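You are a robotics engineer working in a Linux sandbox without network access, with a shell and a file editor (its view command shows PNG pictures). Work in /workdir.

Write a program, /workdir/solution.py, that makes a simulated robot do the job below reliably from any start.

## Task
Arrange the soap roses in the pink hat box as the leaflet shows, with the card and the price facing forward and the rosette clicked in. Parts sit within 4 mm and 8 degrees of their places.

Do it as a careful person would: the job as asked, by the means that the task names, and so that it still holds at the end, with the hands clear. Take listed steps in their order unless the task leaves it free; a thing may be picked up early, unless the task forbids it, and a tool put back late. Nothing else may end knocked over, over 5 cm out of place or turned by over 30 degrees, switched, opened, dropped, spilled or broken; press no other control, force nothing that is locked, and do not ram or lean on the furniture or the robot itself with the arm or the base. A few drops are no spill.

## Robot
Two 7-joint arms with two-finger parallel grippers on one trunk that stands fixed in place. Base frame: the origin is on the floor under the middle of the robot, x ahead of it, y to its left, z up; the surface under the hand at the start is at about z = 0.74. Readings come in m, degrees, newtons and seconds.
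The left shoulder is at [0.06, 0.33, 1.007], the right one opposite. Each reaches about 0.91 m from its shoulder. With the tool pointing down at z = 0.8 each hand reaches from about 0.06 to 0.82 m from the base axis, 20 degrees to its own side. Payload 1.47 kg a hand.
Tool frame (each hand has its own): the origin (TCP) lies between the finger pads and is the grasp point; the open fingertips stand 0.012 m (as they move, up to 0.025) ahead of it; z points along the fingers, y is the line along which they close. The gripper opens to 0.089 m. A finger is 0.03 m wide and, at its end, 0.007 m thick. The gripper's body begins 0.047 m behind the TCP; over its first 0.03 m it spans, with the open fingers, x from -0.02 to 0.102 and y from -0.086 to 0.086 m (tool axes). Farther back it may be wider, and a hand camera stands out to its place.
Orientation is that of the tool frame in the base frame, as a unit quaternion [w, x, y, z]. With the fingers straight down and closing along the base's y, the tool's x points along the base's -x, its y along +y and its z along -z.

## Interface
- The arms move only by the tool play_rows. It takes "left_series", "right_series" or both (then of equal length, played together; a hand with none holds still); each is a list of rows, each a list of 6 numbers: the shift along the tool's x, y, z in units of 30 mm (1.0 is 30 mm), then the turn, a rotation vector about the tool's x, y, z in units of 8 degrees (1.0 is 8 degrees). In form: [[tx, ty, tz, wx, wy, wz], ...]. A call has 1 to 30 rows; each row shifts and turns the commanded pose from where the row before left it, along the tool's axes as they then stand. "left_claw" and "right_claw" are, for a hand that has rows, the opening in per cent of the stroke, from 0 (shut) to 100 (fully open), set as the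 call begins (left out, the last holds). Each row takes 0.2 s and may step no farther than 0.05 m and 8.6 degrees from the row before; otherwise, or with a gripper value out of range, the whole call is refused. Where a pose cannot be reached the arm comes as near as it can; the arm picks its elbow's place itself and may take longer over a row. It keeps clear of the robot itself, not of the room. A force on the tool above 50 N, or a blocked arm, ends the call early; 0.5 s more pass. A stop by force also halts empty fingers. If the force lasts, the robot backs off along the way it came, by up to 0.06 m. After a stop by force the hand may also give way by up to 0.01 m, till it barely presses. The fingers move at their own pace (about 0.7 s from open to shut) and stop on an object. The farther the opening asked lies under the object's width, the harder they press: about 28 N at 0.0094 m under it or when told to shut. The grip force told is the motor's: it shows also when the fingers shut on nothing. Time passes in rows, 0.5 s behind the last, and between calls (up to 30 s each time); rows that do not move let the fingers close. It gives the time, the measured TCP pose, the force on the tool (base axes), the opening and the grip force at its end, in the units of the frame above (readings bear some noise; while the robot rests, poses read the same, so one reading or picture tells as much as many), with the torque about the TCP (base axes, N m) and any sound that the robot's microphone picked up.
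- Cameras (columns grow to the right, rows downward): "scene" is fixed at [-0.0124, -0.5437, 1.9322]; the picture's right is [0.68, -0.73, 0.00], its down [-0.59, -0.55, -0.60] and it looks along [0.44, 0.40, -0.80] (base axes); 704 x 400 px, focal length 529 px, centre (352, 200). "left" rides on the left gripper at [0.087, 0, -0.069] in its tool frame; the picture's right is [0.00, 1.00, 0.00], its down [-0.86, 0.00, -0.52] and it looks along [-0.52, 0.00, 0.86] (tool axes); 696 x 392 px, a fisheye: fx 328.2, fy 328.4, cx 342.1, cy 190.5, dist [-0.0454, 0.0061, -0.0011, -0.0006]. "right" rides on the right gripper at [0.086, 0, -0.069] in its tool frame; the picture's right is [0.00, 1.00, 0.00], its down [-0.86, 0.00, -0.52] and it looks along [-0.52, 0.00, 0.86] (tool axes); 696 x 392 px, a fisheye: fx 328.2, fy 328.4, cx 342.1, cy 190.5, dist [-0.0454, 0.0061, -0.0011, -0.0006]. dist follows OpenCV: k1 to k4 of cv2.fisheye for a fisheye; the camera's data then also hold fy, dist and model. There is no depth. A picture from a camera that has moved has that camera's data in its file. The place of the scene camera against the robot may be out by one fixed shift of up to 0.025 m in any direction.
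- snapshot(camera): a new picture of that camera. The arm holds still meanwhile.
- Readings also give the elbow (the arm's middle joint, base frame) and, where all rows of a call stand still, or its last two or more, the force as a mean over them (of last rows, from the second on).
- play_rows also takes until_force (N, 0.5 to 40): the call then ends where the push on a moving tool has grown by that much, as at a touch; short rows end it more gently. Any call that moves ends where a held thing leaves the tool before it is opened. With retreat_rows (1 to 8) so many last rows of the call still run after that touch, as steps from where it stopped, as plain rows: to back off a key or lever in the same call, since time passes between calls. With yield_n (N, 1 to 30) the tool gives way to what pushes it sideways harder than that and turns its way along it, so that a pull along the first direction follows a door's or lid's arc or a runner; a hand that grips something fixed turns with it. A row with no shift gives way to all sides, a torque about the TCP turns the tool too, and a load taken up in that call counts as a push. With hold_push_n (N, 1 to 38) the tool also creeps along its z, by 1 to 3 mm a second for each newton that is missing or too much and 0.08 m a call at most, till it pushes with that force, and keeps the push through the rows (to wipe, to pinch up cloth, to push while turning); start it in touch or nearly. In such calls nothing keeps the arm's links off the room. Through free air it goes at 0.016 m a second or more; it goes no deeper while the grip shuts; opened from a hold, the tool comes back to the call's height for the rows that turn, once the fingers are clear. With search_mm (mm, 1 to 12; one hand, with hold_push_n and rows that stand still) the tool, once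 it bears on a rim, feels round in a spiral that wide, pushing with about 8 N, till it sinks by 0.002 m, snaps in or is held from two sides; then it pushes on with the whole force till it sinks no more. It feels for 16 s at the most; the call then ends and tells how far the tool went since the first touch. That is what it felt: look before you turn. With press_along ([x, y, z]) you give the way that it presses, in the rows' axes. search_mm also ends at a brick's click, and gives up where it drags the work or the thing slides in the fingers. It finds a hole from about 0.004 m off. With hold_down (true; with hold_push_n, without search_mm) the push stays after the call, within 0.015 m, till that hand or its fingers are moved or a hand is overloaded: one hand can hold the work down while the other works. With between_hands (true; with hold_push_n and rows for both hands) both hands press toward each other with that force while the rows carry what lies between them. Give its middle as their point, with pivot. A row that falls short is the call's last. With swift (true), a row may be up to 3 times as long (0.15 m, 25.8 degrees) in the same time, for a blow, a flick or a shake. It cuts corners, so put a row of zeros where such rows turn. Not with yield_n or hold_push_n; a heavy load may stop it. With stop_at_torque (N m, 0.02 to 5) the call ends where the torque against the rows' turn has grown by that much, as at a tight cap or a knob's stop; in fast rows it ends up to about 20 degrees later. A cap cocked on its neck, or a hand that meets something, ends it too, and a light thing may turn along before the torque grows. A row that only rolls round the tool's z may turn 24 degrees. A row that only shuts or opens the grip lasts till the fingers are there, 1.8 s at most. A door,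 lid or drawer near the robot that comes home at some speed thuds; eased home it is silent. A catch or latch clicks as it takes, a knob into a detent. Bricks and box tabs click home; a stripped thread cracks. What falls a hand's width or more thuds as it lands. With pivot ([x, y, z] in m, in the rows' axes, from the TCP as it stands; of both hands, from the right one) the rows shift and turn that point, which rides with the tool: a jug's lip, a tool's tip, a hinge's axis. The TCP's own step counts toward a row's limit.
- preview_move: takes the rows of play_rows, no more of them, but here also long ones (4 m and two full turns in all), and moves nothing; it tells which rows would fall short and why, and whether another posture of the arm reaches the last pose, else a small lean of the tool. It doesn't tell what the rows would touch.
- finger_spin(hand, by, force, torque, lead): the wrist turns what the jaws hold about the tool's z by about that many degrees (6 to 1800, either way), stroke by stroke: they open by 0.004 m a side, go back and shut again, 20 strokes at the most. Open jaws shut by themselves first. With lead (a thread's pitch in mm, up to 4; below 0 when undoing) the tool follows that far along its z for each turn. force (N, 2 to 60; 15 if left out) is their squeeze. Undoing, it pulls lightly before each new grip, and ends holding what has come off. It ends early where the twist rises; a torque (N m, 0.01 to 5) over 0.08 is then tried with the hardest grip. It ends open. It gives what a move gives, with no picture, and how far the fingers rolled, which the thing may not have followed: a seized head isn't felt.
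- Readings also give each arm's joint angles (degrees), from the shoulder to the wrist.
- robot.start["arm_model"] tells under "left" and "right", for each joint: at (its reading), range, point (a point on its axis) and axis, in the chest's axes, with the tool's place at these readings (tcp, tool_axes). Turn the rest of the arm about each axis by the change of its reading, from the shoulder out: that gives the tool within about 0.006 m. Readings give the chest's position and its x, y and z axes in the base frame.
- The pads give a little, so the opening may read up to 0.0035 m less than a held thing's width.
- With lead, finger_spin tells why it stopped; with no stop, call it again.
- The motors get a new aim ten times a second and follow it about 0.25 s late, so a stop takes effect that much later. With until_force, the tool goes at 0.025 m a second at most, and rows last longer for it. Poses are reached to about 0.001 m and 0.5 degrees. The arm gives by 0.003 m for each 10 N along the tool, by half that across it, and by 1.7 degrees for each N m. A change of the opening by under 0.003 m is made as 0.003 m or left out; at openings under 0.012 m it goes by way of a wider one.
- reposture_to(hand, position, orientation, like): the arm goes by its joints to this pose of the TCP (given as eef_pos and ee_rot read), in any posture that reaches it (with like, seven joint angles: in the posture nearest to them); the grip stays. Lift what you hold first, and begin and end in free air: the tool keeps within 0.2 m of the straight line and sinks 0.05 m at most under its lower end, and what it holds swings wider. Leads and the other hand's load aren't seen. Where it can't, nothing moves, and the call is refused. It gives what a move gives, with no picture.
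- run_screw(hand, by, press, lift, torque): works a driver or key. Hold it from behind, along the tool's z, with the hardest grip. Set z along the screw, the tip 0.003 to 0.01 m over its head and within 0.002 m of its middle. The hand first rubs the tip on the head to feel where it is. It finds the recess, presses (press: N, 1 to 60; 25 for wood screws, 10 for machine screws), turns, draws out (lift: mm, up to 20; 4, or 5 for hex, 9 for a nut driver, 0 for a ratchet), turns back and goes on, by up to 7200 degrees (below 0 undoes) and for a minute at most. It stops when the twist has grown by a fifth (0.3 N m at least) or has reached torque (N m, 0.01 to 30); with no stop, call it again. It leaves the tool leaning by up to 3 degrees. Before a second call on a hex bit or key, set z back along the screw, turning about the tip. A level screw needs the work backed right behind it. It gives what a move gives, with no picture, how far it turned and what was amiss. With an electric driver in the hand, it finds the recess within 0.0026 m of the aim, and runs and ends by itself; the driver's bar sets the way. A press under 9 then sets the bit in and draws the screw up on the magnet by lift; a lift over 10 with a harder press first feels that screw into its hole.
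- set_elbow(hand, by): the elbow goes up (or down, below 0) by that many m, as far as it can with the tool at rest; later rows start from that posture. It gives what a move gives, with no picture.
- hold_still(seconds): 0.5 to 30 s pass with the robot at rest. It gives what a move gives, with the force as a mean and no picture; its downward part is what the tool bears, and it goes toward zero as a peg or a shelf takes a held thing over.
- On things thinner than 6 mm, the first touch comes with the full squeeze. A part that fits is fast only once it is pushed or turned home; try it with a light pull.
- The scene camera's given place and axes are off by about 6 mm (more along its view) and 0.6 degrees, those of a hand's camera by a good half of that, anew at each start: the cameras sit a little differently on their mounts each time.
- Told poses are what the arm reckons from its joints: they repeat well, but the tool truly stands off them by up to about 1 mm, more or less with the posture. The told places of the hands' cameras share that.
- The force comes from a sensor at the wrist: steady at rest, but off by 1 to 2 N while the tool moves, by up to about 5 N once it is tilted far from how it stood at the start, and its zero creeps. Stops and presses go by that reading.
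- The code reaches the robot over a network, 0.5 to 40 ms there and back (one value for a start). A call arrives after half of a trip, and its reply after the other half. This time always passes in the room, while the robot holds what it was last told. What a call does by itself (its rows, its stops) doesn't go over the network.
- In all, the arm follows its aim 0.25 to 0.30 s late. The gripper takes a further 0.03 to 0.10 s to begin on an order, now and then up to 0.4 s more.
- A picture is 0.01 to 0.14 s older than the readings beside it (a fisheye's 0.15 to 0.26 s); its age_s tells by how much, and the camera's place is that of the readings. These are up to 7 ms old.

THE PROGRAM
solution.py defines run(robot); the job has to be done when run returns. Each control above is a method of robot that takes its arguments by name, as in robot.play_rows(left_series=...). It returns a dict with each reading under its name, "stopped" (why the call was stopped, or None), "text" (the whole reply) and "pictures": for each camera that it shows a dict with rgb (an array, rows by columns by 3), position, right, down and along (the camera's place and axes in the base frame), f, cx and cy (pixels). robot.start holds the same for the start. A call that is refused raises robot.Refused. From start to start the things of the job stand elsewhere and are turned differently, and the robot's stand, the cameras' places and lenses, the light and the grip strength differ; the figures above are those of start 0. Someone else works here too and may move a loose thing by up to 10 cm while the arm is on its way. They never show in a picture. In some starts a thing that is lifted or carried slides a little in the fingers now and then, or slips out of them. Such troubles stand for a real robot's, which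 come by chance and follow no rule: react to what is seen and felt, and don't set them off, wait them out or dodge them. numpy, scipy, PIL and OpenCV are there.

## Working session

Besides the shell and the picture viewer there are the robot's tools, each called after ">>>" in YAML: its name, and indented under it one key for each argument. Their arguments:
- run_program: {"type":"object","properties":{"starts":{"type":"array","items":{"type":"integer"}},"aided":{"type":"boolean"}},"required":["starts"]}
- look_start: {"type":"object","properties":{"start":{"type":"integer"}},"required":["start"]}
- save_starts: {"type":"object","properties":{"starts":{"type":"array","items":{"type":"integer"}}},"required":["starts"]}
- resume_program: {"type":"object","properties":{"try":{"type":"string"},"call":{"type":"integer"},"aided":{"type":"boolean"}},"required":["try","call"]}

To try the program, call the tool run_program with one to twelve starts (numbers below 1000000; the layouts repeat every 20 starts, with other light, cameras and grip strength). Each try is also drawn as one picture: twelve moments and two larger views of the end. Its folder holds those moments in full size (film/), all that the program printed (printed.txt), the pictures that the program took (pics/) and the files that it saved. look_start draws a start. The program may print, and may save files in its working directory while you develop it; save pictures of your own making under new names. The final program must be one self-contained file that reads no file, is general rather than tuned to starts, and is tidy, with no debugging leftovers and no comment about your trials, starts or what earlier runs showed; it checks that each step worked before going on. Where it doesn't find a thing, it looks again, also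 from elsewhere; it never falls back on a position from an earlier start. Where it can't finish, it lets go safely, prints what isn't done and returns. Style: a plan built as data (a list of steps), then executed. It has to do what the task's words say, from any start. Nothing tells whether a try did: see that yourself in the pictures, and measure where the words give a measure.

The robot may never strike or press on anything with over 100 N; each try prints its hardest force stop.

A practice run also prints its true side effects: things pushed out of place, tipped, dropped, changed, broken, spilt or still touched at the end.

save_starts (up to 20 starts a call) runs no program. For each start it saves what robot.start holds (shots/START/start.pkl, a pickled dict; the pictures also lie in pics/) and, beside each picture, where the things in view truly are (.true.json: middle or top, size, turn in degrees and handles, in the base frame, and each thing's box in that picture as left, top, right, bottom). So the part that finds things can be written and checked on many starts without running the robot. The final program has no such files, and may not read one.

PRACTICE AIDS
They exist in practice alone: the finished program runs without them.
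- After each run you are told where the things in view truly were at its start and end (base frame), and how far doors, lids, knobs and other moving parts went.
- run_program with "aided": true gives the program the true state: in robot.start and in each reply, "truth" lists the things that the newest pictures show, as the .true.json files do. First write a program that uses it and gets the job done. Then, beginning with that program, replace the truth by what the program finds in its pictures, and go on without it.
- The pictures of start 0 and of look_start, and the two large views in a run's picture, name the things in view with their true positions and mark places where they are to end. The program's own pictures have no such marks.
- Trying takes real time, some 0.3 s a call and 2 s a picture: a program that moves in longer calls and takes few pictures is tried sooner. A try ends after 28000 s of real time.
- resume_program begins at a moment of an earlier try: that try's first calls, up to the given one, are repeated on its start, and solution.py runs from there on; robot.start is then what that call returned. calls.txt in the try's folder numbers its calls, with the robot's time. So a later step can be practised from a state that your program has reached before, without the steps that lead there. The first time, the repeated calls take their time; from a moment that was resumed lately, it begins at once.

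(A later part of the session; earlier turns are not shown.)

```bash
cd /workdir && cat src/50_arm.py src/60_grips.py
```

```text
# ---------------------------------------------------------------- the arms

class Mishap(Exception):
    """Something went wrong that looking again and another try may mend."""


class NoWay(Mishap):
    """An arm cannot get to a pose."""


def gripper_balls(width):
    pad, tip = width / 2, reach(width)
    finger = np.r_[balls(0.0035, [-0.0125, -0.004, 0.004, 0.0125], [pad + 0.0035], [tip - 0.0035, tip - 0.011]),
                   balls(0.0065, [-0.0095, 0, 0.0095], [pad + 0.0065], tip - np.array([0.018, 0.028, 0.038])),
                   balls(0.012, [0], [pad + 0.014], [tip - 0.05]), balls(0.012, [0], [pad + 0.04], [tip - 0.07])]
    return np.r_[finger, finger * [1, -1, 1, 1], balls(0.028, [0], [-0.028, 0, 0.028], [-0.075]),
                 balls(0.022, [0.055, 0.092], [0], [-0.08]), balls(0.025, [-0.038], [0], [-0.1]),
                 balls(0.043, [0], [0], [-0.12, -0.16, -0.2, -0.24])]


@cache
def vantages():
    """Directions to look along, and for each the tool's pose with the camera at the origin."""
    ways = np.concatenate([unit(ring(np.sin(a), n, -np.cos(a))) for a, n in zip(np.radians([0, 17, 33, 48, 63, 80]), [1, 6, 12, 12, 12, 12])])
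    aimed = frame(R=turn(X, -10)) @ inverse(CAMERA)
    return np.repeat(ways, 12, 0), np.concatenate([frame(R=axes(way, Y + 0.1 * X)) @ spins(12) @ aimed for way in ways])


@dataclass
class Move:
    """A way for the tool: its poses, the joint angles at the first, how awkward it is and which option it was."""
    poses: np.ndarray
    q: np.ndarray
    cost: float
    option: int


class Arm:
    def __init__(self, robot, name, scene):
        self.robot, self.name, self.scene = robot, name, scene
        self.side = 1 if name == 'left' else -1
        self.kinematics = Kinematics(robot.start['arm_model'][name], np.array(robot.start['chest position']))
        self.camera = Camera()
        self.other = self.load = self.held_at = self.grip = None
        self.heard, self.barred = '', []
        self.note(robot.start)
        self.aim, self.asked = self.pose, STROKE
        self.rest = frame([0.3, 0.44 * self.side, 1.08], axes(-Z, X))

    @property
    def pads(self):
        return self.pose @ frame((reach(self.width) - 0.008) * Z)

    def note(self, reply):
        w, *v = reply[self.name + '_ee_rot']
        self.pose = frame(reply[self.name + '_eef_pos'], Rotation.from_quat([*v, w]).as_matrix())
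        self.q = np.radians(reply[self.name + '_joint angles'])
        self.width = reply[self.name + '_grip_width']
        self.heard += str(reply.get('heard') or '')
        if self.load:
            self.load.pose = self.pose @ self.held_at
            if 'left the tool' in (reply.get('stopped') or ''):
                self.lose()
        return reply.get('stopped')

    @contextmanager
    def as_if(self, move):
        """Lets plans be made as if the arm stood where the move begins."""
        def stand(pose, q):
            self.pose, self.q, self.load.pose = pose, q, pose @ self.held_at

        real = self.pose, self.q
        stand(move.poses[0], move.q)
        yield
        stand(*real)

    def hold(self, thing, grip):
        self.load, self.grip, self.held_at, thing.held = thing, grip, inverse(self.pose) @ thing.pose, grip.part

    def lose(self):
        thing, self.load, self.aim = self.load, None, self.pose
        self.scene.things = [other for other in self.scene.things if other is not thing or other.kind == 'box']
        raise Mishap(f'the {thing.name} slipped out of the fingers')

    # ---- clearance

    def balls(self):
        """Spheres that fill the gripper and its load, in the tool frame."""
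        load = [part.balls(self.held_at) for part in SOLIDS[self.load.kind]] if self.load else []
        return np.concatenate([gripper_balls(self.width), *load])

    def links(self, q):
        joints = self.kinematics.forward(q)[2]
        share = np.linspace(0, 1, 6)[:, None]
        return np.concatenate([joints[:, None, a] * (1 - share) + joints[:, None, b] * share for a, b in ((3, 4), (4, 5))], 1)

    def distance(self, points, ignore=()):
        """How far the points are from the bench's things and the other arm."""
        flat, other = points.reshape(-1, 3), self.other
        spheres = np.r_[carry_balls(other.pose, gripper_balls(other.width)), np.c_[other.links(other.q[None])[0], [0.055] * 12]]
        gaps = self.scene.distance(flat, (*ignore, self.load))
        near = np.flatnonzero(cdist(flat, spheres[::8, :3]).min(1) < (0 if other in ignore else 0.25))
        gaps[near] = np.minimum(gaps[near], (cdist(flat[near], spheres[:, :3]) - spheres[:, 3]).min(1, initial=1))
        return gaps.reshape(points.shape[:-1])

    def clearance(self, poses, spheres, ignore=()):
        """The room round the spheres at each pose; the gripper's bulk also stays above the wooden racks."""
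        points = carry(poses, spheres[:, :3])
        gaps = np.minimum(self.distance(points, ignore), points[..., 2] - TABLE - RACKS * (spheres[:, 2] < -0.03))
        return (gaps - spheres[:, 3]).min(1)

    def link_clearance(self, q, ignore=()):
        return self.distance(self.links(q), ignore).min(1) - 0.05

    # ---- planning

    def choose(self, paths, costs, needs, near=None, ignore=()):
        """The least awkward of the paths that the arm can follow; needs gives each pose's spheres and least clearance."""
        near = self.q if near is None else near
        for pose in self.barred:
            costs = costs + 5 * ((norm(paths[:, 0, :3, 3] - pose[:3, 3]) < 0.04) & (apart(paths[:, 0], pose) < 25))
        order = np.argsort(costs)[:min(700, np.isfinite(costs).sum())]
        if not len(order):
            return None
        room = np.min([self.clearance(paths[order, k], spheres, ignore) - least for k, (spheres, least) in enumerate(needs)], 0)
        costs = costs.copy()
        costs[order] += 1.5 * ramp(room, 0.008, 0)
        order = sorted(order[room > 0], key=costs.__getitem__)
        best = None
        for batch in (order[k:k + 60] for k in range(0, len(order), 60)):
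            if best and best.cost < costs[batch[0]] + 0.6:
                break
            first, reached = self.kinematics.solve(paths[batch, 0])
            batch, first = np.array(batch)[reached], first[reached]
            if not len(batch):
                continue
            q, strain = first, 0
            for poses in paths[batch].swapaxes(0, 1):
                q, reached = self.kinematics.follow(poses, q, steps=8)
                ends = ramp(np.minimum(q - self.kinematics.low, self.kinematics.high - q), 0.3, 0).sum(1)
                strain = np.maximum(strain, np.where(reached & (self.link_clearance(q, ignore) > 0.005), ends, np.inf))
            total = costs[batch] + strain + 0.15 * np.abs(first - near).max(1) + 0.3 * np.abs(first[:, 2])
            k = total.argmin()
            if total[k] < (best.cost if best else np.inf):
                best = Move(paths[batch[k]], first[k], total[k], batch[k])
        return best

    def sweep(self, start, end):
        """The joint angles and the tool's poses on the straight way between two postures."""
        q = np.linspace(start, end, 3 + int(np.abs(end - start).max() / 0.06))
        return q, self.kinematics.forward(q)[0]

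    def routes(self, goal):
        """Lists of postures that lead to the goal through free air, the shortest first."""
        spheres = self.balls()

        def room(start, end):
            q, poses = self.sweep(start, end)
            return np.minimum(self.clearance(poses, spheres), self.link_clearance(q) + 0.01)

        def above(q):
            pose = self.kinematics.forward(q[None])[0][0]
            back = unit((self.kinematics.shoulder - pose[:3, 3]) * [1, 1, 0])
            lifts = [0.06 * Z, 0.14 * Z, 0.08 * Z + 0.06 * back, 0.16 * Z + 0.12 * back, -0.1 * pose[:3, 2], 0.1 * self.side * Y]
            raised, reached = self.kinematics.follow(np.array([shifted(pose, lift) for lift in lifts]), np.tile(q, (len(lifts), 1)))
            return [[]] + [[q] for q in raised[reached]]

        least = min(0.018, room(self.q, self.q)[0] - 0.001, room(goal, goal)[0] - 0.001)
        if room(self.q, goal).min() > least:
            yield [goal]
        between = self.kinematics.solve([shifted(self.rest, [0.05, -self.side * y, 0.04]) for y in (0, 0.2)])[0]
        between[:, 6] = (self.q[6] + goal[6]) / 2
        ways = [[self.q, *a, *b, *c, goal] for a, b, c in itertools.product(above(self.q), [[], *between[:, None]], above(goal))]
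        clear = {}
        for way in sorted(ways[1:], key=lambda way: (norm(np.diff(way, axis=0)) + 0.2).sum()):
            for leg in zip(way, way[1:]):
                key = np.r_[leg].tobytes()
                if key not in clear:
                    clear[key] = room(*leg).min() > least
                if not clear[key]:
                    break
            else:
                yield way[1:]

    # ---- moving

    def swing(self, goal, pose=None):
        """Goes by the joints, in pieces that keep near to a straight line."""
        q, poses = self.sweep(self.q, goal)
        way = poses[:, :3, 3]
        if norm(way - np.linspace(way[0], way[-1], len(way))).max() > 0.14 or way[:, 2].min() < min(way[[0, -1], 2]) - 0.035:
            self.swing(q[len(q) // 2])
            return self.swing(goal, pose)
        pose = poses[-1] if pose is None else pose
        x, y, z, w = Rotation.from_matrix(pose[:3, :3]).as_quat().tolist()
        stopped = self.note(self.robot.reposture_to(hand=self.name, position=pose[:3, 3].tolist(), orientation=[w, x, y, z],
                                                    like=np.degrees(goal).tolist()))
        self.settle_aim(pose, stopped)
        if stopped:
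            raise Mishap(f'the {self.name} arm was stopped on its way: {stopped}')

    def travel(self, move):
        """Takes the tool through free air to where the move begins."""
        pose = move.poses[0]
        if norm(pose[:3, 3] - self.aim[:3, 3]) < 0.025 and apart(pose, self.aim) < 15 and abs(move.q[6] - self.q[6]) < 1:
            self.slide(pose)
            return
        for way in itertools.islice(self.routes(move.q), 5):
            start = self.q
            try:
                for q in way[:-1]:
                    self.swing(q)
                return self.swing(move.q, pose)
            except self.robot.Refused:
                if np.abs(self.q - start).max() > 0.02:
                    break
        self.barred.append(pose)
        raise NoWay(f'the {self.name} arm found no free way')

    def attain(self, plan, purpose):
        """Goes to where the planned move begins; plans anew if there is no way to there."""
        for _ in range(4):
            if move := plan():
                with suppress(NoWay):
                    self.travel(move)
                    return move
        raise Mishap(f'the {self.name} hand has no room to {purpose}')

    def go(self, pose):
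        q, reached = self.kinematics.solve(pose)
        if not reached[0]:
            raise Mishap(f'the {self.name} arm cannot reach a pose')
        self.travel(Move(pose[None], q[0], 0, 0))

    def park(self):
        if norm(self.pose[:3, 3] - self.rest[:3, 3]) > 0.01:
            self.go(self.rest)

    def settle_aim(self, target, stopped):
        """Rows start from the commanded pose; that is the measured one once a move has fallen short."""
        short = stopped or norm(self.pose[:3, 3] - target[:3, 3]) > 0.003 or apart(self.pose, target) > 2
        self.aim = self.pose if short else target

    def slide(self, target, guard=None, pace=0.025):
        """Moves the tool straight, so far a row and till a touch if guarded; gives how far short of the target it ends."""
        step = inverse(self.aim) @ target
        twist = Rotation.from_matrix(step[:3, :3]).as_rotvec()
        count = min(1 + int(max(norm(step[:3, 3]) / pace, np.degrees(norm(twist)) / 7)), 30)
        shifts = Rotation.from_rotvec(np.outer(np.arange(count), -twist / count)).apply(step[:3, 3] / count)
        rows = np.c_[shifts / 0.03, np.tile(np.degrees(twist) / count / 8, (count, 1))]
        options = {'until_force': guard} if guard else {}
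        stopped = self.note(self.robot.play_rows(**{self.name + '_series': rows.tolist()}, **options))
        if guard and not stopped:
            self.aim = target
        else:
            self.settle_aim(target, stopped)
        return norm(self.pose[:3, 3] - target[:3, 3])

    def probe(self, target, guard=3.0):
        """Slides so slowly that a touch does not shift the load in the fingers."""
        return self.slide(target, guard, pace=0.001)

    def claw(self, width):
        if width != self.asked:
            self.asked = width
            self.note(self.robot.play_rows(**{self.name + '_series': [[0] * 6], self.name + '_claw': 100 * width / STROKE}))

    def let_go(self):
        thing, self.load = self.load, None
        if thing is not self.other.load:
            thing.held = ''
        self.claw(self.grip.loose)

    def look(self):
        self.note(self.robot.hold_still(seconds=0.5))
        return Picture(self.robot.snapshot(camera=self.name)['pictures'][self.name], self.camera, self.width)

    def view(self, target, wishes, like=None, ignore=(), distance=0.17):
        """A picture of the target, taken as nearly along one of the wished directions as may be."""
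        pose, q = (like.poses[0], like.q) if like else (self.pose, self.q)
        ways, tools = vantages()
        ranges = np.repeat([distance, distance + 0.05], len(ways))
        ways = np.r_[ways, ways]
        tools = shifted(np.r_[tools, tools], target - ranges[:, None] * ways)
        hidden = self.distance(target - np.arange(0.035, 0.15, 0.012)[:, None] * ways[:, None], ignore).min(1)
        costs = (angle(ways[:, None], np.array(wishes)).min(1) / 22) ** 2 + apart(tools, pose) / 100 \
            + 10 * (ranges - distance) + 3 * ramp(hidden, 0.012, 0) + np.maximum(-tools[:, 0, 2], 0)
        self.attain(lambda: self.choose(tools[:, None], costs, [(self.balls(), 0.015)], q), 'look')
        return self.look()
# ---------------------------------------------------------------- grips and places

@dataclass
class Grip:
    """A way to hold a thing. The holds are tool poses in its frame; a roll turns them about its z axis.

    Where the pads turn the thing as they shut, sits gives the holds that it ends in.
    """
    holds: np.ndarray
    costs: np.ndarray
    rolls: np.ndarray
    part: str
    opened: float
    shut: float
    feels: tuple
    loose: float
    sits: np.ndarray = None


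def grip(part, way, points, depths, flips, leans, rolls, twists=None, **openings):
    """The fingers come this way and reach so deep beyond one of the points; later choices cost more."""
    sits, holds, costs = [], [], []
    for (i, point), (j, depth), (k, flip), lean in itertools.product(enumerate(points), enumerate(depths), enumerate(flips), leans):
        for twist in twists or [0]:
            sits.append(frame(point, way @ turn(Z, flip) @ turn(Y, lean)) @ frame((depth - reach(openings['shut'])) * Z))
            holds.append(sits[-1] @ frame(R=turn(Z, twist)))
            costs.append(0.4 * (i + j) + 0.1 * k + (lean / 22) ** 2 + abs(twist) / 7)
    return Grip(np.array(holds), np.array(costs), rolls, part, sits=twists and np.array(sits), **openings)


BY_KEY = grip('key', axes(-Z, Y), [[0.0017, 0, 0.0025]], [0], [0, 180], [0, -15, 15], spins(5),
              opened=0.05, shut=0.0, feels=(0.028, 0.038), loose=0.05)

# The grips by which things are put in.
LAST_GRIPS = {
    'riser': grip('tube', axes(-Z, X), [0.008 * Z], [0], [0], [0, -15, 15], spins(24),
                  opened=0.036, shut=0.009, feels=(0.0105, 0.019), loose=0.036),
    'rose': grip('head', np.eye(3), [-0.023 * Z], [0], [0], [0, -10, 10, -20, 20, -30, 30, -40, 40], spins(24),
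                 opened=0.056, shut=0.033, feels=(0.036, 0.046), loose=0.048),
    'rosette': grip('rim', np.eye(3), [[0.025, 0, -0.0055]], [0.009], [180, 0], [0, -10, 10], spins(1),
                    opened=0.058, shut=0.024, feels=(0.025, 0.05), loose=0.058),
    'price': grip('faces', axes(Z, Y), [0.001 * Z], [0], [0, 180], [0, -15, 15], spins(1),
                  opened=0.016, shut=0.0, feels=(0.0006, 0.005), loose=0.012),
    'card': grip('faces', axes(Z, Y), [-0.002 * Z], [0], [0, 180], [0, -15, 15, -30, 30], spins(1),
                 opened=0.016, shut=0.0, feels=(0.0006, 0.005), loose=0.012),
}

# The grips by which lying things are picked up for the other hand; the twisted ones serve where room is short.
FIRST_GRIPS = {
    'rose': [grip('stem', axes(-X, Z), [0.021 * Z, 0.028 * Z], [0.009, 0.006, 0.0035], [0, 180], [0, -15, 15, -30, 30], spins(24), [0],
                  opened=0.024, shut=0.0, feels=(0.002, 0.009), loose=0.024),
             grip('stem', axes(-X, Z), [0.026 * Z], [0.006, 0.0035], [0, 180], [0, -15, 15], spins(24), [-20, 20, -40, 40],
                  opened=0.04, shut=0.0, feels=(0.002, 0.009), loose=0.024)],
    'rosette': [grip('post', axes(X, Z), [0.003 * Z], [0.011, 0.007], [0, 180], [0, -15, 15, -30, 30], spins(30)[[0, 1, -1]], [0],
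                     opened=0.026, shut=0.0, feels=(0.004, 0.013), loose=0.022),
                grip('post', axes(X, Z), [0.003 * Z], [0.008], [0, 180], [0, -15, 15], spins(18)[[0, 1, -1]], [-20, 20, -40, 40],
                     opened=0.046, shut=0.0, feels=(0.004, 0.013), loose=0.022)],
}


@dataclass
class Seating:
    """Heights over its seat at which a thing hovers, meets its opening, is surely in and is let go; ways that it may be turned."""
    hover: float
    meets: float
    inside: float
    drop: float
    turns: int


SEATINGS = {
    'riser': Seating(0.06, 0.010, 0.013, 0.006, 5),
    'rose': Seating(0.10, 0.024, 0.016, 0.011, 24),
    'rosette': Seating(0.07, 0.017, 0.007, 0.002, 1),
    'price': Seating(0.07, 0.023, 0.010, -0.002, 1),
    'card': Seating(0.10, 0.037, 0.020, -0.012, 1),
}


@dataclass(eq=False)
class Place:
    """Where a thing belongs, in the frame of the box or of the riser."""
    kind: str
    base: str
    pose: np.ndarray
    colour: str = ''


def standing(point):
    return frame(point, axes(-Z, X))
```

```bash
cd /workdir && cat src/70_job.py src/90_plan.py dev/hooks.py lg.sh mk.py
```

```text
# ---------------------------------------------------------------- the job

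SURVEY = [(0.37, 0.40), (0.58, 0.46), (0.77, 0.40), (0.75, 0.13), (0.57, 0.18), (0.37, 0.12)]
FINDERS = {
    'rose': find_roses,
    'rosette': lambda pictures, colour: find_rosette(pictures),
    'card': lambda pictures, colour: find_sheets(pictures, 'card', TABLE + 0.105, 0.056),
    'price': lambda pictures, colour: find_sheets(pictures, 'price', TABLE + 0.065, 0.042),
}
# How far a found thing may be off, along and about its own axes.
LYING_SLACK = {'rose': [0.004, 0.004, 0.004, 0.1, 0.1, 0], 'rosette': [0.004, 0.004, 0.004, 0.2, 0.2, 0.2]}
STANDING_SLACK = {'rose': [0.004, 0.004, 0.001, 0.02, 0.02, 0], 'rosette': LYING_SLACK['rosette'],
                  'card': [0.003, 0.003, 0.001, 0.03, 0.03, 0.08], 'price': [0.003, 0.003, 0.001, 0.03, 0.03, 0.08]}
# How far a held thing may be off, along and about the tool's axes, by the part that is held.
HELD_SLACK = {'stem': [0.002, 0.0015, 0.002, 0.02, 0.04, 0.02], 'post': [0.003, 0.0015, 0.003, 0.02, 0.12, 0.02],
              'head': [0.002, 0.0004, 0.002, 0.006, 0.1, 0], 'rim': [0.003, 0.0005, 0.003, 0.01, 0.1, 0.05],
              'faces': [0.002, 0.0004, 0.002, 0.005, 0.06, 0.005]}


@dataclass
class Transfer:
    thing: Thing
    picker: Arm
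    first: Grip
    move: Move
    placer: Arm
    last: Grip
    cost: float


class Job:
    def __init__(self, robot, places):
        self.scene, self.places = Scene(), places
        self.arms = left, right = Arm(robot, 'left', self.scene), Arm(robot, 'right', self.scene)
        left.other, right.other = right, left
        self.box = None

    def thing(self, kind):
        return next((thing for thing in self.scene.things if thing.kind == kind), None)

    def filling(self, place):
        return next((thing for thing in self.scene.things if thing.place is place), None)

    def seat_of(self, place):
        return self.thing(place.base).pose @ place.pose

    def nearest_arm(self, point):
        return self.arms[0 if point[1] > 0 else 1]

    # ---- looking

    def survey(self):
        pictures = []
        for arm in self.arms:
            arm.claw(0.0)
            arm.other.park()
            own = []
            for x, y in SURVEY:
                arm.go(frame([x, y * arm.side, 1.09], axes(-Z, -Y)) @ inverse(CAMERA))
                own.append(arm.look())
            if arm.camera.wood is None:
                learn_wood(arm.camera, own)
            pictures += own
        if self.box is None:
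            pose = find_box(pictures)
            if pose is None:
                raise Mishap('the box is not in sight')
            for arm in self.arms[::-1]:
                self.calibrate(arm, pose)
            self.box = Thing('box', find_box(pictures))
            self.scene.things = [self.box]
        self.take_stock(pictures)
        self.scene.learn_heights(pictures)

    def calibrate(self, arm, box):
        """Shows the box's holes to the hand's camera from sides and turns that differ as much as may be."""
        arm.other.park()
        ways, tools = vantages()
        tools = shifted(tools, box[:3, 3] - 0.23 * ways)[ways[:, 2] < -0.8]
        costs, pictures = np.zeros(len(tools)), []
        for _ in range(5):
            arm.attain(lambda: arm.choose(tools[:, None], costs, [(arm.balls(), 0.02)]), 'look')
            pictures.append(arm.look())
            costs += 6 * np.exp(-(apart(tools, arm.pose) / 50) ** 2)
        if calibrate(arm.camera, pictures, box) > 1:
            raise Mishap('the box moved while the cameras were set')

    def take_stock(self, pictures):
        """Lists the loose things that are still needed."""
        things = self.scene.things = [thing for thing in self.scene.things if thing.place or thing is self.box]
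        if not self.thing('riser') and (pose := find_riser(pictures, self.box.pose)) is not None:
            things.append(Thing('riser', pose))
        needed = [(place.kind, place.colour) for place in self.places if not self.filling(place) and place.kind != 'riser']
        found = [thing for kind, colour in dict.fromkeys(needed) for thing in FINDERS[kind](pictures, colour)]
        for thing in sorted(found, key=lambda thing: -thing.score):
            middle = thing.solids[0].pose[:3, 3]
            taken = any(other.solids[0].distance(np.r_[middle[:2], other.solids[0].pose[2, 3]]) < 0.012 for other in things)
            if (thing.kind, thing.colour) in needed and not taken and thing.score > 0.2:
                needed.remove((thing.kind, thing.colour))
                things.append(thing)
        if rosette := self.thing('rosette'):
            if not rosette.place:
                self.orient(rosette, nearest_views(pictures, rosette.at, 4))

    def orient(self, rosette, pictures):
        """Finds the way that the pin of the lying rosette points."""
        middle = rosette.solids[0].pose[:3, 3]
        sight = Sight(rosette.coats, pictures, rosette.pose, step=0.0008)
        starts = [frame(middle, axes(way, -Z)) @ frame(-SOLIDS['rosette'][0].pose[:3, 3]) for way in ring(1, 8)]
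        poses = np.array([sight.fit(pose, [0.003] * 3 + [0.3] * 3, shifted(pose, middle - pose[:3, 3]), 12) for pose in starts])
        rosette.pose = poses[sight.score(poses).argmax()]

    def locate(self, thing, pictures):
        """Measures a thing that is about where it was thought to be."""
        holder = next((arm for arm in self.arms if arm.load is thing), None)
        if thing.kind == 'riser':
            pose, count = fit_ring(pictures, INNER_HOLES, thing.pose, [0.01, 0.01, 0.005, 0.05, 0.05, 0.2])
            found = count >= 6
        else:
            sight = Sight(thing.coats, pictures, thing.pose)
            slack = HELD_SLACK[thing.held] if holder else STANDING_SLACK[thing.kind] if thing.upright else LYING_SLACK[thing.kind]
            pose = sight.fit(thing.pose, slack, holder.pads if holder else None)
            found = sight.match(pose).mean(0).min() > 0.45
        if not found:
            raise Mishap(f'the {thing.name} is not where it was expected')
        thing.pose = pose
        if holder:
            holder.hold(thing, holder.grip)

    def measure_box(self, pictures):
        """The box's pose by its open holes, and how many of the holes in sight bear that out and how many do not."""
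        holes = OUTER_HOLES
        if self.thing('riser') and self.thing('riser').place:
            holes = np.r_[holes, carry(inverse(self.box.pose) @ self.thing('riser').pose, INNER_HOLES)]
        sightings = [(picture, find_holes(picture, self.box.at + 0.014 * Z, 0.11)) for picture in pictures]
        pose, count = fit_holes(sightings, holes, self.box.pose, np.array([0.002, 0.002, 0.0005, 0, 0, 0.01]))
        return pose, count, sum(len(pixels) for _, pixels in sightings) - count

    def align(self, pictures):
        """Corrects the place of the box and all in it; tells whether the pictures show it there."""
        pose, agree, disagree = self.measure_box(pictures)
        if agree > disagree:
            self.move_box(pose)
        return agree > disagree

    def move_box(self, pose):
        change = pose @ inverse(self.box.pose)
        for thing in self.scene.things:
            if thing.place or thing is self.box:
                thing.pose = change @ thing.pose

    # ---- planning

    def plan_take(self, arm, thing, grip, held=False):
        """The best way in to the thing and up again: hover, near, grip, lifted."""
        tools = (thing.pose @ grip.rolls[:, None] @ grip.holds).reshape(-1, 4, 4)
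        costs = np.tile(grip.costs, len(grip.rolls)) + (0 if held else (angle(tools[:, :3, 2], -Z) / 35) ** 2)
        paths = np.stack([tools @ frame(-0.055 * Z), tools @ frame(-0.025 * Z), tools, shifted(tools, (0 if held else 0.05) * Z)], 1)
        spheres = gripper_balls(grip.opened)
        needs = [(spheres, 0.008), (spheres, 0.0005), (spheres, 0.0005), (spheres, -0.01)]
        return arm.choose(paths, costs, needs, ignore=[] if held else [arm.other])

    def plan_put(self, arm, place, hold):
        """The best way down to the place for a thing with this hold: hover, let go."""
        seating = SEATINGS[place.kind]
        tools = self.seat_of(place) @ spins(seating.turns) @ hold
        paths = np.stack([shifted(tools, seating.hover * Z), shifted(tools, max(seating.drop, 0) * Z)], 1)
        spheres = gripper_balls(LAST_GRIPS[place.kind].loose)
        return arm.choose(paths, np.zeros(len(tools)), [(spheres, 0.012), (spheres, -0.001)], ignore=[arm.other])

    def last_grip(self, arm, place):
        """The grip by which this arm can put a thing in the place; each hold bears the cost of that."""
        grip = LAST_GRIPS[place.kind]
        puts = [self.plan_put(arm, place, hold) for hold in grip.holds]
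        return replace(grip, costs=grip.costs + [put.cost if put else np.inf for put in puts])

    def plan_transfer(self, place, things):
        """Which thing goes to the place, by which hands and with which grips."""
        lasts, plans = {arm: self.last_grip(arm, place) for arm in self.arms}, []
        for thing in things:
            for arm in self.arms:
                ways = [(lasts[arm], arm, 0 if thing.upright else 5)]
                if not thing.upright:
                    ways += [(grip, arm.other, 1 + lasts[arm.other].costs.min()) for grip in FIRST_GRIPS.get(thing.kind, [])]
                for grip, placer, more in ways:
                    if more < np.inf and (move := self.plan_take(arm, thing, grip)):
                        plans.append(Transfer(thing, arm, grip, move, placer, lasts[placer], move.cost + more + 2 * thing.failures))
            if any(plan.cost < 5 for plan in plans):
                break
        return min(plans, key=lambda plan: plan.cost, default=None)

    # ---- picking up

    def side_views(self, arm, thing, move, count):
        """Pictures from beside the line of sight that the hand will have when it hovers over the thing."""
        hover = move.poses[0]
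        sight = unit(thing.at - carry(hover, CAMERA[:3, 3]))
        wishes = [sight + side * 0.8 * hover[:3, 1] for side in (1, -1)]
        return [arm.view(thing.at, some, move, [thing]) for some in ([wishes] if count == 1 else [wishes[:1], wishes[1:]])]

    def close_on(self, arm, thing, grip, move, pictures, held=False):
        """Hovers over the thing, measures it, goes in and shuts the fingers."""
        arm.travel(move)
        arm.claw(grip.opened)
        self.locate(thing, pictures + [arm.look()])
        move = arm.attain(lambda: self.plan_take(arm, thing, grip, held), f'grip the {thing.name}')
        if arm.slide(move.poses[2], guard=4) > 0.003 and arm.slide(move.poses[2], guard=4) > 0.003:
            arm.slide(move.poses[0])
            raise Mishap(f'the fingers met something at the {thing.name}')
        arm.claw(grip.shut)
        if not grip.feels[0] < arm.width < grip.feels[1]:
            arm.claw(grip.opened)
            arm.slide(move.poses[0])
            raise Mishap(f'the fingers missed the {thing.name}')
        if grip.sits is not None:
            thing.pose = arm.pose @ inverse(grip.sits[move.option % len(grip.sits)])
        arm.hold(thing, grip)
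        return move

    def fetch(self, place):
        """Gets a thing for the place into a hand that can put it in."""
        things = [thing for thing in self.scene.things if (thing.kind, thing.colour) == (place.kind, place.colour) and not thing.place]
        if not things:
            raise Mishap('it is not in sight')
        plan = self.plan_transfer(place, sorted(things, key=lambda thing: (not thing.upright, norm(thing.at - self.box.at))))
        if plan is None:
            raise Mishap('no hand can bring it there')
        arm, thing = plan.picker, plan.thing
        arm.other.park()
        pictures = self.side_views(arm, thing, plan.move, 1 if thing.kind == 'rose' else 2)
        if thing.kind == 'rosette' and not thing.upright:
            self.orient(thing, pictures)
            plan.move = self.plan_take(arm, thing, plan.first) or plan.move
        arm.slide(self.close_on(arm, thing, plan.first, plan.move, pictures).poses[3])
        if plan.placer is not arm:
            self.hand_over(arm, plan.last)
        return plan.placer

    def hand_over(self, giver, grip):
        """The giver holds the thing out aslant, and the other hand takes it from above."""
        thing, taker = giver.load, giver.other
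        held = inverse(giver.held_at)
        options = grid([0.37, 0.45], [0.1, 0.22, -0.02], [0.94, 1.0], [50, 70], [0, -30, 30], [0, -30, 30])
        poses = np.array([frame([x, y * giver.side, z], axes(turn(Z, swing) @ turn(X, slope * giver.side) @ -Z, -Z)
                                @ turn(Z, roll - azimuth(held[:3, 2]))) for x, y, z, slope, swing, roll in options])
        costs = np.abs(options - options[0]) @ [4, 4, 6, 0.01, 0.015, 0.015]
        costs += 2 * (norm((poses[:, :3, 3] - self.box.at)[:, :2]) < BOX_RADIUS + 0.05)
        paths = np.stack([poses @ held, poses @ held @ frame(-0.06 * Z)], 1)
        for _ in range(10):
            offer = giver.choose(paths, costs, [(giver.balls(), 0.03), (giver.balls(), 0.015)])
            if offer is None:
                break
            with giver.as_if(offer):
                move = self.plan_take(taker, thing, grip, held=True)
            if move:
                giver.travel(offer)
                self.close_on(taker, thing, grip, move, self.side_views(taker, thing, move, 1), held=True)
                giver.let_go()
                giver.slide(offer.poses[1])
                giver.park()
                return
            costs += 3 * np.exp(-(apart(poses, poses[offer.option]) / 25) ** 2)
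        raise Mishap(f'the hands cannot pass the {thing.name}')

    # ---- putting in

    def inspect(self, arm, place):
        """The other hand's camera measures the held thing from the side; the box's holes tie its pictures to this hand's."""
        thing, target = arm.load, carry(arm.load.pose, 0.02 * Z)
        sides = [side * unit(arm.pose[:3, 1] * [1, 1, 0]) for side in (1, -1)]
        swings = (-35, 35) if thing.kind == 'rosette' else (0,)
        pictures = [arm.other.view(target, [turn(Z, swing) @ side - 0.45 * Z for side in sides]) for swing in swings]
        arm.other.park()
        seat = self.seat_of(place)[:3, 3]
        for picture in pictures:
            pose, agree, disagree = self.measure_box([picture])
            if agree > disagree:
                picture.told = shifted(picture.told, seat - carry(pose @ inverse(self.box.pose), seat))
        self.locate(thing, pictures)

    def feel_in(self, arm, place, option):
        """Feels for the opening round about the place and lowers the held thing into it."""
        seating = SEATINGS[place.kind]
        tool = self.seat_of(place) @ spins(seating.turns)[option] @ inverse(arm.held_at)
        for offset in np.r_[[0 * Z], ring(0.0022, 6)]:
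            arm.slide(shifted(tool, offset + (seating.meets + 0.004) * Z), guard=4)
            arm.probe(shifted(tool, offset + seating.drop * Z))
            if arm.pose[2, 3] - tool[2, 3] < seating.inside:
                return True
        arm.slide(shifted(tool, seating.hover * Z))
        return False

    def seat(self, arm, place):
        """Lowers the held thing into its place and lets go."""
        thing = arm.load
        for _ in range(3):
            move = arm.attain(lambda: self.plan_put(arm, place, inverse(arm.held_at)), f'put the {thing.name} in')
            self.align([arm.look()])
            if thing.kind != 'riser':
                self.inspect(arm, place)
            arm.heard = ''
            if self.feel_in(arm, place, move.option):
                arm.let_go()
                arm.slide(shifted(arm.aim, 0.06 * Z))
                thing.pose, thing.place = self.seat_of(place), place
                return thing
        raise Mishap(f'the {thing.name} does not go in')

    def click_in(self, arm, rosette):
        """Presses the rosette's post down with the shut fingertips till it snaps."""
        self.align([arm.look()])
        tips = rosette.pose @ frame([-0.002, 0, -0.005]) @ spins(2) @ frame(-reach(0) * Z)
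        paths = np.stack([shifted(tips, 0.04 * Z), tips], 1)
        arm.claw(0.0)
        move = arm.attain(lambda: arm.choose(paths, np.zeros(2), [(gripper_balls(0), -1)] * 2), 'press the rosette')
        arm.slide(shifted(move.poses[1], 0.012 * Z), guard=4)
        for force in (8, 15, 22, 29):
            arm.probe(shifted(move.poses[1], -0.001 * force * Z), guard=force)
            if 'snap' in arm.heard or arm.pose[2, 3] < move.poses[1][2, 3] - 0.0035:
                break
        arm.slide(move.poses[0])
        if 'snap' not in arm.heard:
            raise Mishap('the rosette does not click in')

    def put(self, place):
        arm = self.fetch(place)
        thing = self.seat(arm, place)
        if thing.kind == 'rosette' and 'snap' not in arm.heard:
            self.click_in(arm, thing)
        if thing.kind == 'riser':
            self.locate(thing, [arm.view(thing.at, [-Z + 0.4 * side * Y]) for side in (1, -1)])

    def face_box(self):
        """Turns the box by its key if its front does not face the robot."""
        swing = wrap(180 - azimuth(self.box.pose[:3, 0]))
        if abs(swing) < 40:
            return
        self.turn_box(swing)

    def turn_box(self, swing):
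        """Lifts the box a little by its key and turns it on the spot."""
        box, shares = self.box, np.linspace(0, 1, 7)
        tools = (box.pose @ BY_KEY.rolls[:, None] @ BY_KEY.holds).reshape(-1, 4, 4)
        ways = [np.array([frame(box.at + 0.01 * Z, turn(Z, share * by)) @ frame(-box.at) for share in shares])
                for by in (swing, swing - 360 * np.sign(swing))]
        paths = np.concatenate([np.concatenate([shifted(tools, 0.06 * Z)[:, None], tools[:, None], way @ tools[:, None]], 1) for way in ways])
        costs = np.concatenate([np.tile(BY_KEY.costs, len(BY_KEY.rolls)) + extra for extra in (0, 1)])
        arm = self.nearest_arm(box.at)
        arm.other.park()
        self.align([arm.view(box.at, [-Z], distance=0.22)])
        move = arm.attain(lambda: arm.choose(paths, costs, [(gripper_balls(BY_KEY.opened), 0.005)] * paths.shape[1], ignore=[box]), 'turn the box')
        arm.claw(BY_KEY.opened)
        if arm.slide(move.poses[1], guard=4) > 0.003:
            raise Mishap('the fingers met something at the key')
        arm.claw(BY_KEY.shut)
        if not BY_KEY.feels[0] < arm.width < BY_KEY.feels[1]:
            raise Mishap('the fingers missed the key')
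        arm.hold(box, BY_KEY)
        for pose in move.poses[2:]:
            arm.slide(pose)
        arm.slide(shifted(arm.aim, -0.011 * Z), guard=5)
        arm.let_go()
        arm.slide(shifted(arm.aim, 0.06 * Z))
        box.pose = find_box([arm.view(box.at, [-Z + 0.4 * side * Y], distance=0.22) for side in (1, -1)])

    def recover(self):
        for arm in self.arms:
            if arm.load:
                arm.let_go()
        self.survey()

    def finish(self):
        for arm in self.arms:
            arm.park()
# ---------------------------------------------------------------- the plan

@dataclass
class Step:
    name: str
    action: object
    place: Place = None


def far_first(holes):
    return sorted(enumerate(holes), key=lambda hole: hole[1][0])


PLAN = [
    Step('look over the bench', Job.survey),
    Step('turn the box to the front', Job.face_box),
    Step('riser on the key', Job.put, Place('riser', 'box', frame(RISER_HEIGHT * Z))),
    Step('rosette in its socket', Job.put, Place('rosette', 'box', standing(SOCKET + 0.006 * Z))),
    Step('price in its pocket', Job.put, Place('price', 'box', standing(POCKET + 0.035 * Z))),
    *[Step(f'{colour} rose in outer hole {k}', Job.put, Place('rose', 'box', standing(hole + 0.017 * Z), colour))
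      for k, hole in far_first(OUTER_HOLES) for colour in [('pink', 'cream')[k % 2]]],
    *[Step(f'red rose in inner hole {k}', Job.put, Place('rose', 'riser', standing(hole + 0.017 * Z), 'red'))
      for k, hole in far_first(INNER_HOLES)],
    Step('card in the tube', Job.put, Place('card', 'riser', standing(0.086 * Z))),
    Step('hands clear', Job.finish),
]


def run(robot):
    job = Job(robot, [step.place for step in PLAN if step.place])
    for step in PLAN:
        for attempt in range(2):
            try:
                if attempt:
                    job.recover()
                step.action(job, *[step.place] if step.place else [])
                break
            except Mishap as mishap:
                print(f'{step.name}: {mishap}')
        else:
            print('not done:', step.name)
            return

# ================= dev hooks
import time, pickle, traceback, builtins, json
_tl=open('truth.txt','w')
np.set_printoptions(precision=4,suppress=True,linewidth=220)
DEV=dict(n=0,calls=0,t=0,t0=time.time(),truth=[],rt=0.0,job=None,pics=[],first=0)
_log=open('log.txt','w')
def say(*a):
    builtins.print('[%d %.0fs %.0fr]'%(DEV['calls'],DEV['t'],time.time()-DEV['t0']),*a,file=_log,flush=True)
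def print(*a):
    say('!!',*a); builtins.print(DEV['calls'],*a)
class Spy:
    def __init__(s,r): s.r=r; s.start=r.start; s.Refused=r.Refused
    def __getattr__(s,k):
        def f(**a):
            t0=time.time()
            try: r=getattr(s.r,k)(**a)
            except s.Refused as e: say('REFUSED',k,str(e)[:100],{q:np.round(v,3).tolist() if q!='hand' else v for q,v in a.items() if 'series' not in q},DEV.get(a.get('hand'))); raise
            finally: DEV['calls']+=1; DEV['rt']+=time.time()-t0
            DEV['t']=r.get('t',DEV['t'])
            for h in ('left','right'): DEV[h]=r.get(h+'_joint angles',DEV.get(h))
            if r.get('truth'): DEV['truth']=r['truth']; _tl.write(json.dumps([DEV['calls'],DEV['t'],r['truth']],default=list)+'\n'); _tl.flush()
            if r.get('stopped') or r.get('heard'): say('  stop:',k,r.get('stopped'),r.get('heard'),r.get('left_wrist_force'),r.get('right_wrist_force'))
            return r
        return f
def _wrap(cls,name,after=None,before=None):
    f=getattr(cls,name)
    def g(s,*a,**k):
        if before: before(s,*a,**k)
        r=f(s,*a,**k)
        if after: after(s,r,*a,**k)
        return r
    setattr(cls,name,g)
def _overlay(S,pose):
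    out=[]
    for p in S.patches:
        im=np.ascontiguousarray(p.picture.read(p.picture.rgb,p.points)[:,:,::-1]); g=np.clip(p.gain[0]*127+128,0,255).astype(np.uint8); two=[]
        for im in (np.clip(im*1.3,0,255).astype(np.uint8),cv2.cvtColor(g,cv2.COLOR_GRAY2BGR)):
            for coat,col in list(zip(S.coats,((255,255,0),(0,255,255),(255,0,0))))[::-1]:
                for b in coat.bodies: cv2.polylines(im,[cv2.convexHull(np.round(p.project(pose[None],b)[0]*16).astype(np.int32))],True,col,1,cv2.LINE_AA,4)
            two.append(im)
        out.append(np.vstack(two))
    return np.hstack(out)
def _err(p):
    if not DEV['truth']: return ''
    t=min(DEV['truth'],key=lambda t:norm(np.array(t['centre'])-p)); return 'true-est %s %s'%(t['name'],((np.array(t['centre'])-p)*1000).round(1))
def _fit(s,r,pose,slack,about=None,rounds=22):
    if rounds<20: return
    d=inverse(pose)@r; DEV['n']+=1; name='fit_%04d_%d.jpg'%(DEV['calls'],DEV['n'])
    say('  fit',name,s.coats[-1].colour,'at',r[:3,3],'moved',(d[:3,3]*1000).round(1),np.degrees(Rotation.from_matrix(d[:3,:3]).as_rotvec()).round(1),'match',s.match(r).T.round(2).tolist(),_err(r[:3,3]))
    cv2.imwrite(name,_overlay(s,r))
    if DEV.get('keep'): pickle.dump(dict(pics=[_pic(p.picture) for p in s.patches],pose=r,start=pose,colours=[c.colour for c in s.coats]),open(name[:-4]+'.pkl','wb'))
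def _pic(p):
    q=object.__new__(Picture); d={k:v for k,v in p.__dict__.items() if k in ('opening','told','focal','centre','lens','size')}
    return dict(d,png=cv2.imencode('.png',p.rgb)[1],offset=p.camera.offset,wood=p.camera.wood)
_wrap(Sight,'fit',_fit)
def _slide(s,r,target,guard=None,pace=1):
    if r>0.002 or pace<.01: say('  slide',s.name,guard,'to',target[:3,3],'short %.1f'%(r*1000),'ang %.1f'%apart(s.pose,target))
_wrap(Arm,'slide',_slide)
_wrap(Arm,'claw',lambda s,r,w: abs(s.width-w)>.0006 and say('  claw',s.name,w,s.width))
def _swing(s,r,goal,pose=None):
    if np.abs(s.q-goal).max()>.4: say('  swing off',np.degrees(s.q-goal).round())
_wrap(Arm,'swing',_swing)
_wrap(Job,'plan_transfer',lambda s,r,place,things: say('PLAN',place.kind,place.colour,place.pose[:2,3],r and (r.thing.at,'up' if r.thing.upright else 'lying',r.picker.name,r.placer.name,r.first.opened,round(r.cost,1))))
_wrap(Job,'measure_box',lambda s,r,*a,**k: say('  box',r[1:],((r[0][:3,3]-s.box.at)*1000).round(1),'%.2f'%wrap(azimuth(r[0][:3,0])-azimuth(s.box.pose[:3,0]))))
_wrap(Job,'take_stock',lambda s,r,*a,**k: say('STOCK',*['\n   %s %s %.2f %s'%(t.name,t.at.round(3),t.score,'^'*bool(t.upright)) for t in s.scene.things if not t.place]))
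_cal=calibrate
def calibrate(*a):
    r=_cal(*a); say('CAL %.2f'%r,a[0].offset[:3,3]*1000); return r
_run=run
def run(robot):
    try: _run(Spy(robot))
    except Exception: print(traceback.format_exc())
    print('end: sim %.0f s, real %.0f s, of it robot %.0f s'%(DEV['t'],time.time()-DEV['t0'],DEV['rt']))
#!/bin/bash
# lg.sh run start [from] [to]
grep -v "^   [a-z]" runs/$1_start$2/log.txt | awk -v a=${3:-0} -v b=${4:-99999} '{n=substr($1,2)+0; if ($1 !~ /^\[/ || (n>=a && n<=b)) print}' | sed -e 's/stopped in row [0-9]* (\([a-z]*\) hand): the force on the tool changed.*got/touch/' -e 's/np.float64//g; s/array//g; s/  */ /g' | cut -c1-250
import sys
from dv import src
s=src().rstrip()+'\n'
if 'final' not in sys.argv:
    s+=open('dev/hooks.py').read()
    for f in sys.argv[1:]: s+='\n'+(open(f).read() if f.endswith('.py') else f)+'\n'
open('solution.py','w').write(s); compile(s,'solution.py','exec'); print(len(s.splitlines()),'lines')
```

>>> run_program:
  starts: [41,43]
  aided: true

```text
start 41: the program ran to its end; ended at 527 s after 362 calls; force stops 0; side effects: soap rose cream is still touched; picture: runs/020_start41/film.png
truly, at the start (base frame, m): pink hat box middle [0.604, 0.021, 0.781], turned -100.0 degrees; green foam riser middle [0.58, -0.187, 0.777], turned -90.0 degrees; pink soap rose middle [0.667, -0.217, 0.761], turned 167.0 degrees; cream soap rose middle [0.404, 0.026, 0.759], turned -28.0 degrees; pink soap rose middle [0.699, 0.274, 0.789], turned -90.0 degrees; cream soap rose middle [0.361, 0.423, 0.759], turned -52.0 degrees; pink soap rose middle [0.5, 0.208, 0.789], turned -90.0 degrees; cream soap rose middle [0.632, 0.274, 0.789], turned -90.0 degrees; pink soap rose middle [0.364, 0.163, 0.759],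 turned -161.0 degrees; cream soap rose middle [0.371, 0.269, 0.759], turned 3.0 degrees; pink soap rose middle [0.759, -0.348, 0.759], turned 135.0 degrees; cream soap rose middle [0.792, 0.409, 0.759], turned -24.0 degrees; red soap rose middle [0.49, 0.471, 0.759], turned 124.0 degrees; red soap rose middle [0.565, 0.341, 0.789], turned -90.0 degrees; red soap rose middle [0.566, 0.208, 0.789], turned -90.0 degrees; red soap rose middle [0.701, 0.208, 0.789], turned -90.0 degrees
truly, at the end (base frame, m): pink hat box middle [0.601, 0.023, 0.781], turned -97.0 degrees; green foam riser middle [0.608, 0.022, 0.839], turned -97.0 degrees; pink soap rose middle [0.666, -0.217, 0.761], turned 166.0 degrees; cream soap rose middle [0.37, -0.101, 0.938], turned 178.0 degrees; pink soap rose middle [0.662, -0.032, 0.827], turned -114.0 degrees; cream soap rose middle [0.361, 0.423, 0.759], turned -52.0 degrees; pink soap rose middle [0.674, 0.059, 0.827], turned -21.0 degrees; cream soap rose middle [0.684, 0.01, 0.827], turned -114.0 degrees; pink soap rose middle [0.364, 0.163, 0.759], turned -161.0 degrees; cream soap rose middle [0.371, 0.269, 0.759], turned 3.0 degrees; pink soap rose middle [0.759, -0.348, 0.759], turned 135.0 degrees; cream soap rose middle [0.792, 0.409, 0.759], turned -24.0 degrees; red soap rose middle [0.49, 0.471, 0.759], turned 124.0 degrees; red soap rose middle [0.564, 0.341, 0.789], turned -90.0 degrees; red soap rose middle [0.566, 0.208, 0.789], turned -90.0 degrees; red soap rose middle [0.7, 0.208, 0.789], turned -90.0 degrees
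297 cream rose in outer hole 7: the fingers missed the cream rose
362 cream rose in outer hole 7: the fingers missed the cream rose
362 not done: cream rose in outer hole 7
362 end: sim 527 s, real 698 s, of it robot 668 s

start 43: the program ran to its end; ended at 601 s after 425 calls; force stops 0; side effects: soap rose pink is still touched; picture: runs/020_start43/film.png
truly, at the start (base frame, m): pink hat box middle [0.63, 0.039, 0.781], turned -79.0 degrees; green foam riser middle [0.568, -0.173, 0.777], turned -90.0 degrees; pink soap rose middle [0.553, -0.37, 0.759], turned -38.0 degrees; cream soap rose middle [0.499, 0.275, 0.789], turned -90.0 degrees; pink soap rose middle [0.699, 0.274, 0.789], turned -90.0 degrees; cream soap rose middle [0.374, 0.376, 0.759], turned 117.0 degrees; pink soap rose middle [0.379, 0.15, 0.759], turned -86.0 degrees; cream soap rose middle [0.791, 0.387, 0.759], turned 81.0 degrees; pink soap rose middle [0.639, 0.466, 0.759], turned 102.0 degrees; cream soap rose middle [0.632, 0.207, 0.789], turned -90.0 degrees; pink soap rose middle [0.443, -0.389, 0.759], turned -54.0 degrees; cream soap rose middle [0.633, 0.342, 0.789], turned -90.0 degrees; red soap rose middle [0.566, 0.275, 0.789], turned -90.0 degrees; red soap rose middle [0.508, 0.422, 0.759], turned 81.0 degrees; red soap rose middle [0.415, 0.015, 0.759], turned 55.0 degrees; red soap rose middle [0.701, 0.208, 0.789], turned -90.0 degrees
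truly, at the end (base frame, m): pink hat box middle [0.628, 0.044, 0.781], turned -75.0 degrees; green foam riser middle [0.635, 0.045, 0.839], turned -76.0 degrees; cream soap rose middle [0.499, 0.275, 0.789], turned -90.0 degrees; pink soap rose middle [0.682, 0.104, 0.827], turned -103.0 degrees; cream soap rose middle [0.374, 0.376, 0.759], turned 117.0 degrees; pink soap rose middle [0.706, 0.019, 0.827], turned 48.0 degrees; cream soap rose middle [0.791, 0.387, 0.759], turned 81.0 degrees; pink soap rose middle [0.704, 0.013, 0.929], turned -149.0 degrees; cream soap rose middle [0.712, 0.063, 0.827], turned -94.0 degrees; pink soap rose middle [0.443, -0.389, 0.759], turned -54.0 degrees; cream soap rose middle [0.633, 0.342, 0.789], turned -90.0 degrees; red soap rose middle [0.566, 0.275, 0.789], turned -90.0 degrees; red soap rose middle [0.508, 0.422, 0.759], turned 81.0 degrees; red soap rose middle [0.415, 0.015, 0.759], turned 55.0 degrees; red soap rose middle [0.7, 0.208, 0.789], turned -90.0 degrees; red soap rose middle [0.813, -0.26, 0.759], turned 8.0 degrees
128 rosette in its socket: the left arm found no free way
350 pink rose in outer hole 4: the pink rose is not where it was expected
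425 pink rose in outer hole 4: the pink rose is not where it was expected
425 not done: pink rose in outer hole 4
425 end: sim 601 s, real 809 s, of it robot 771 s
```

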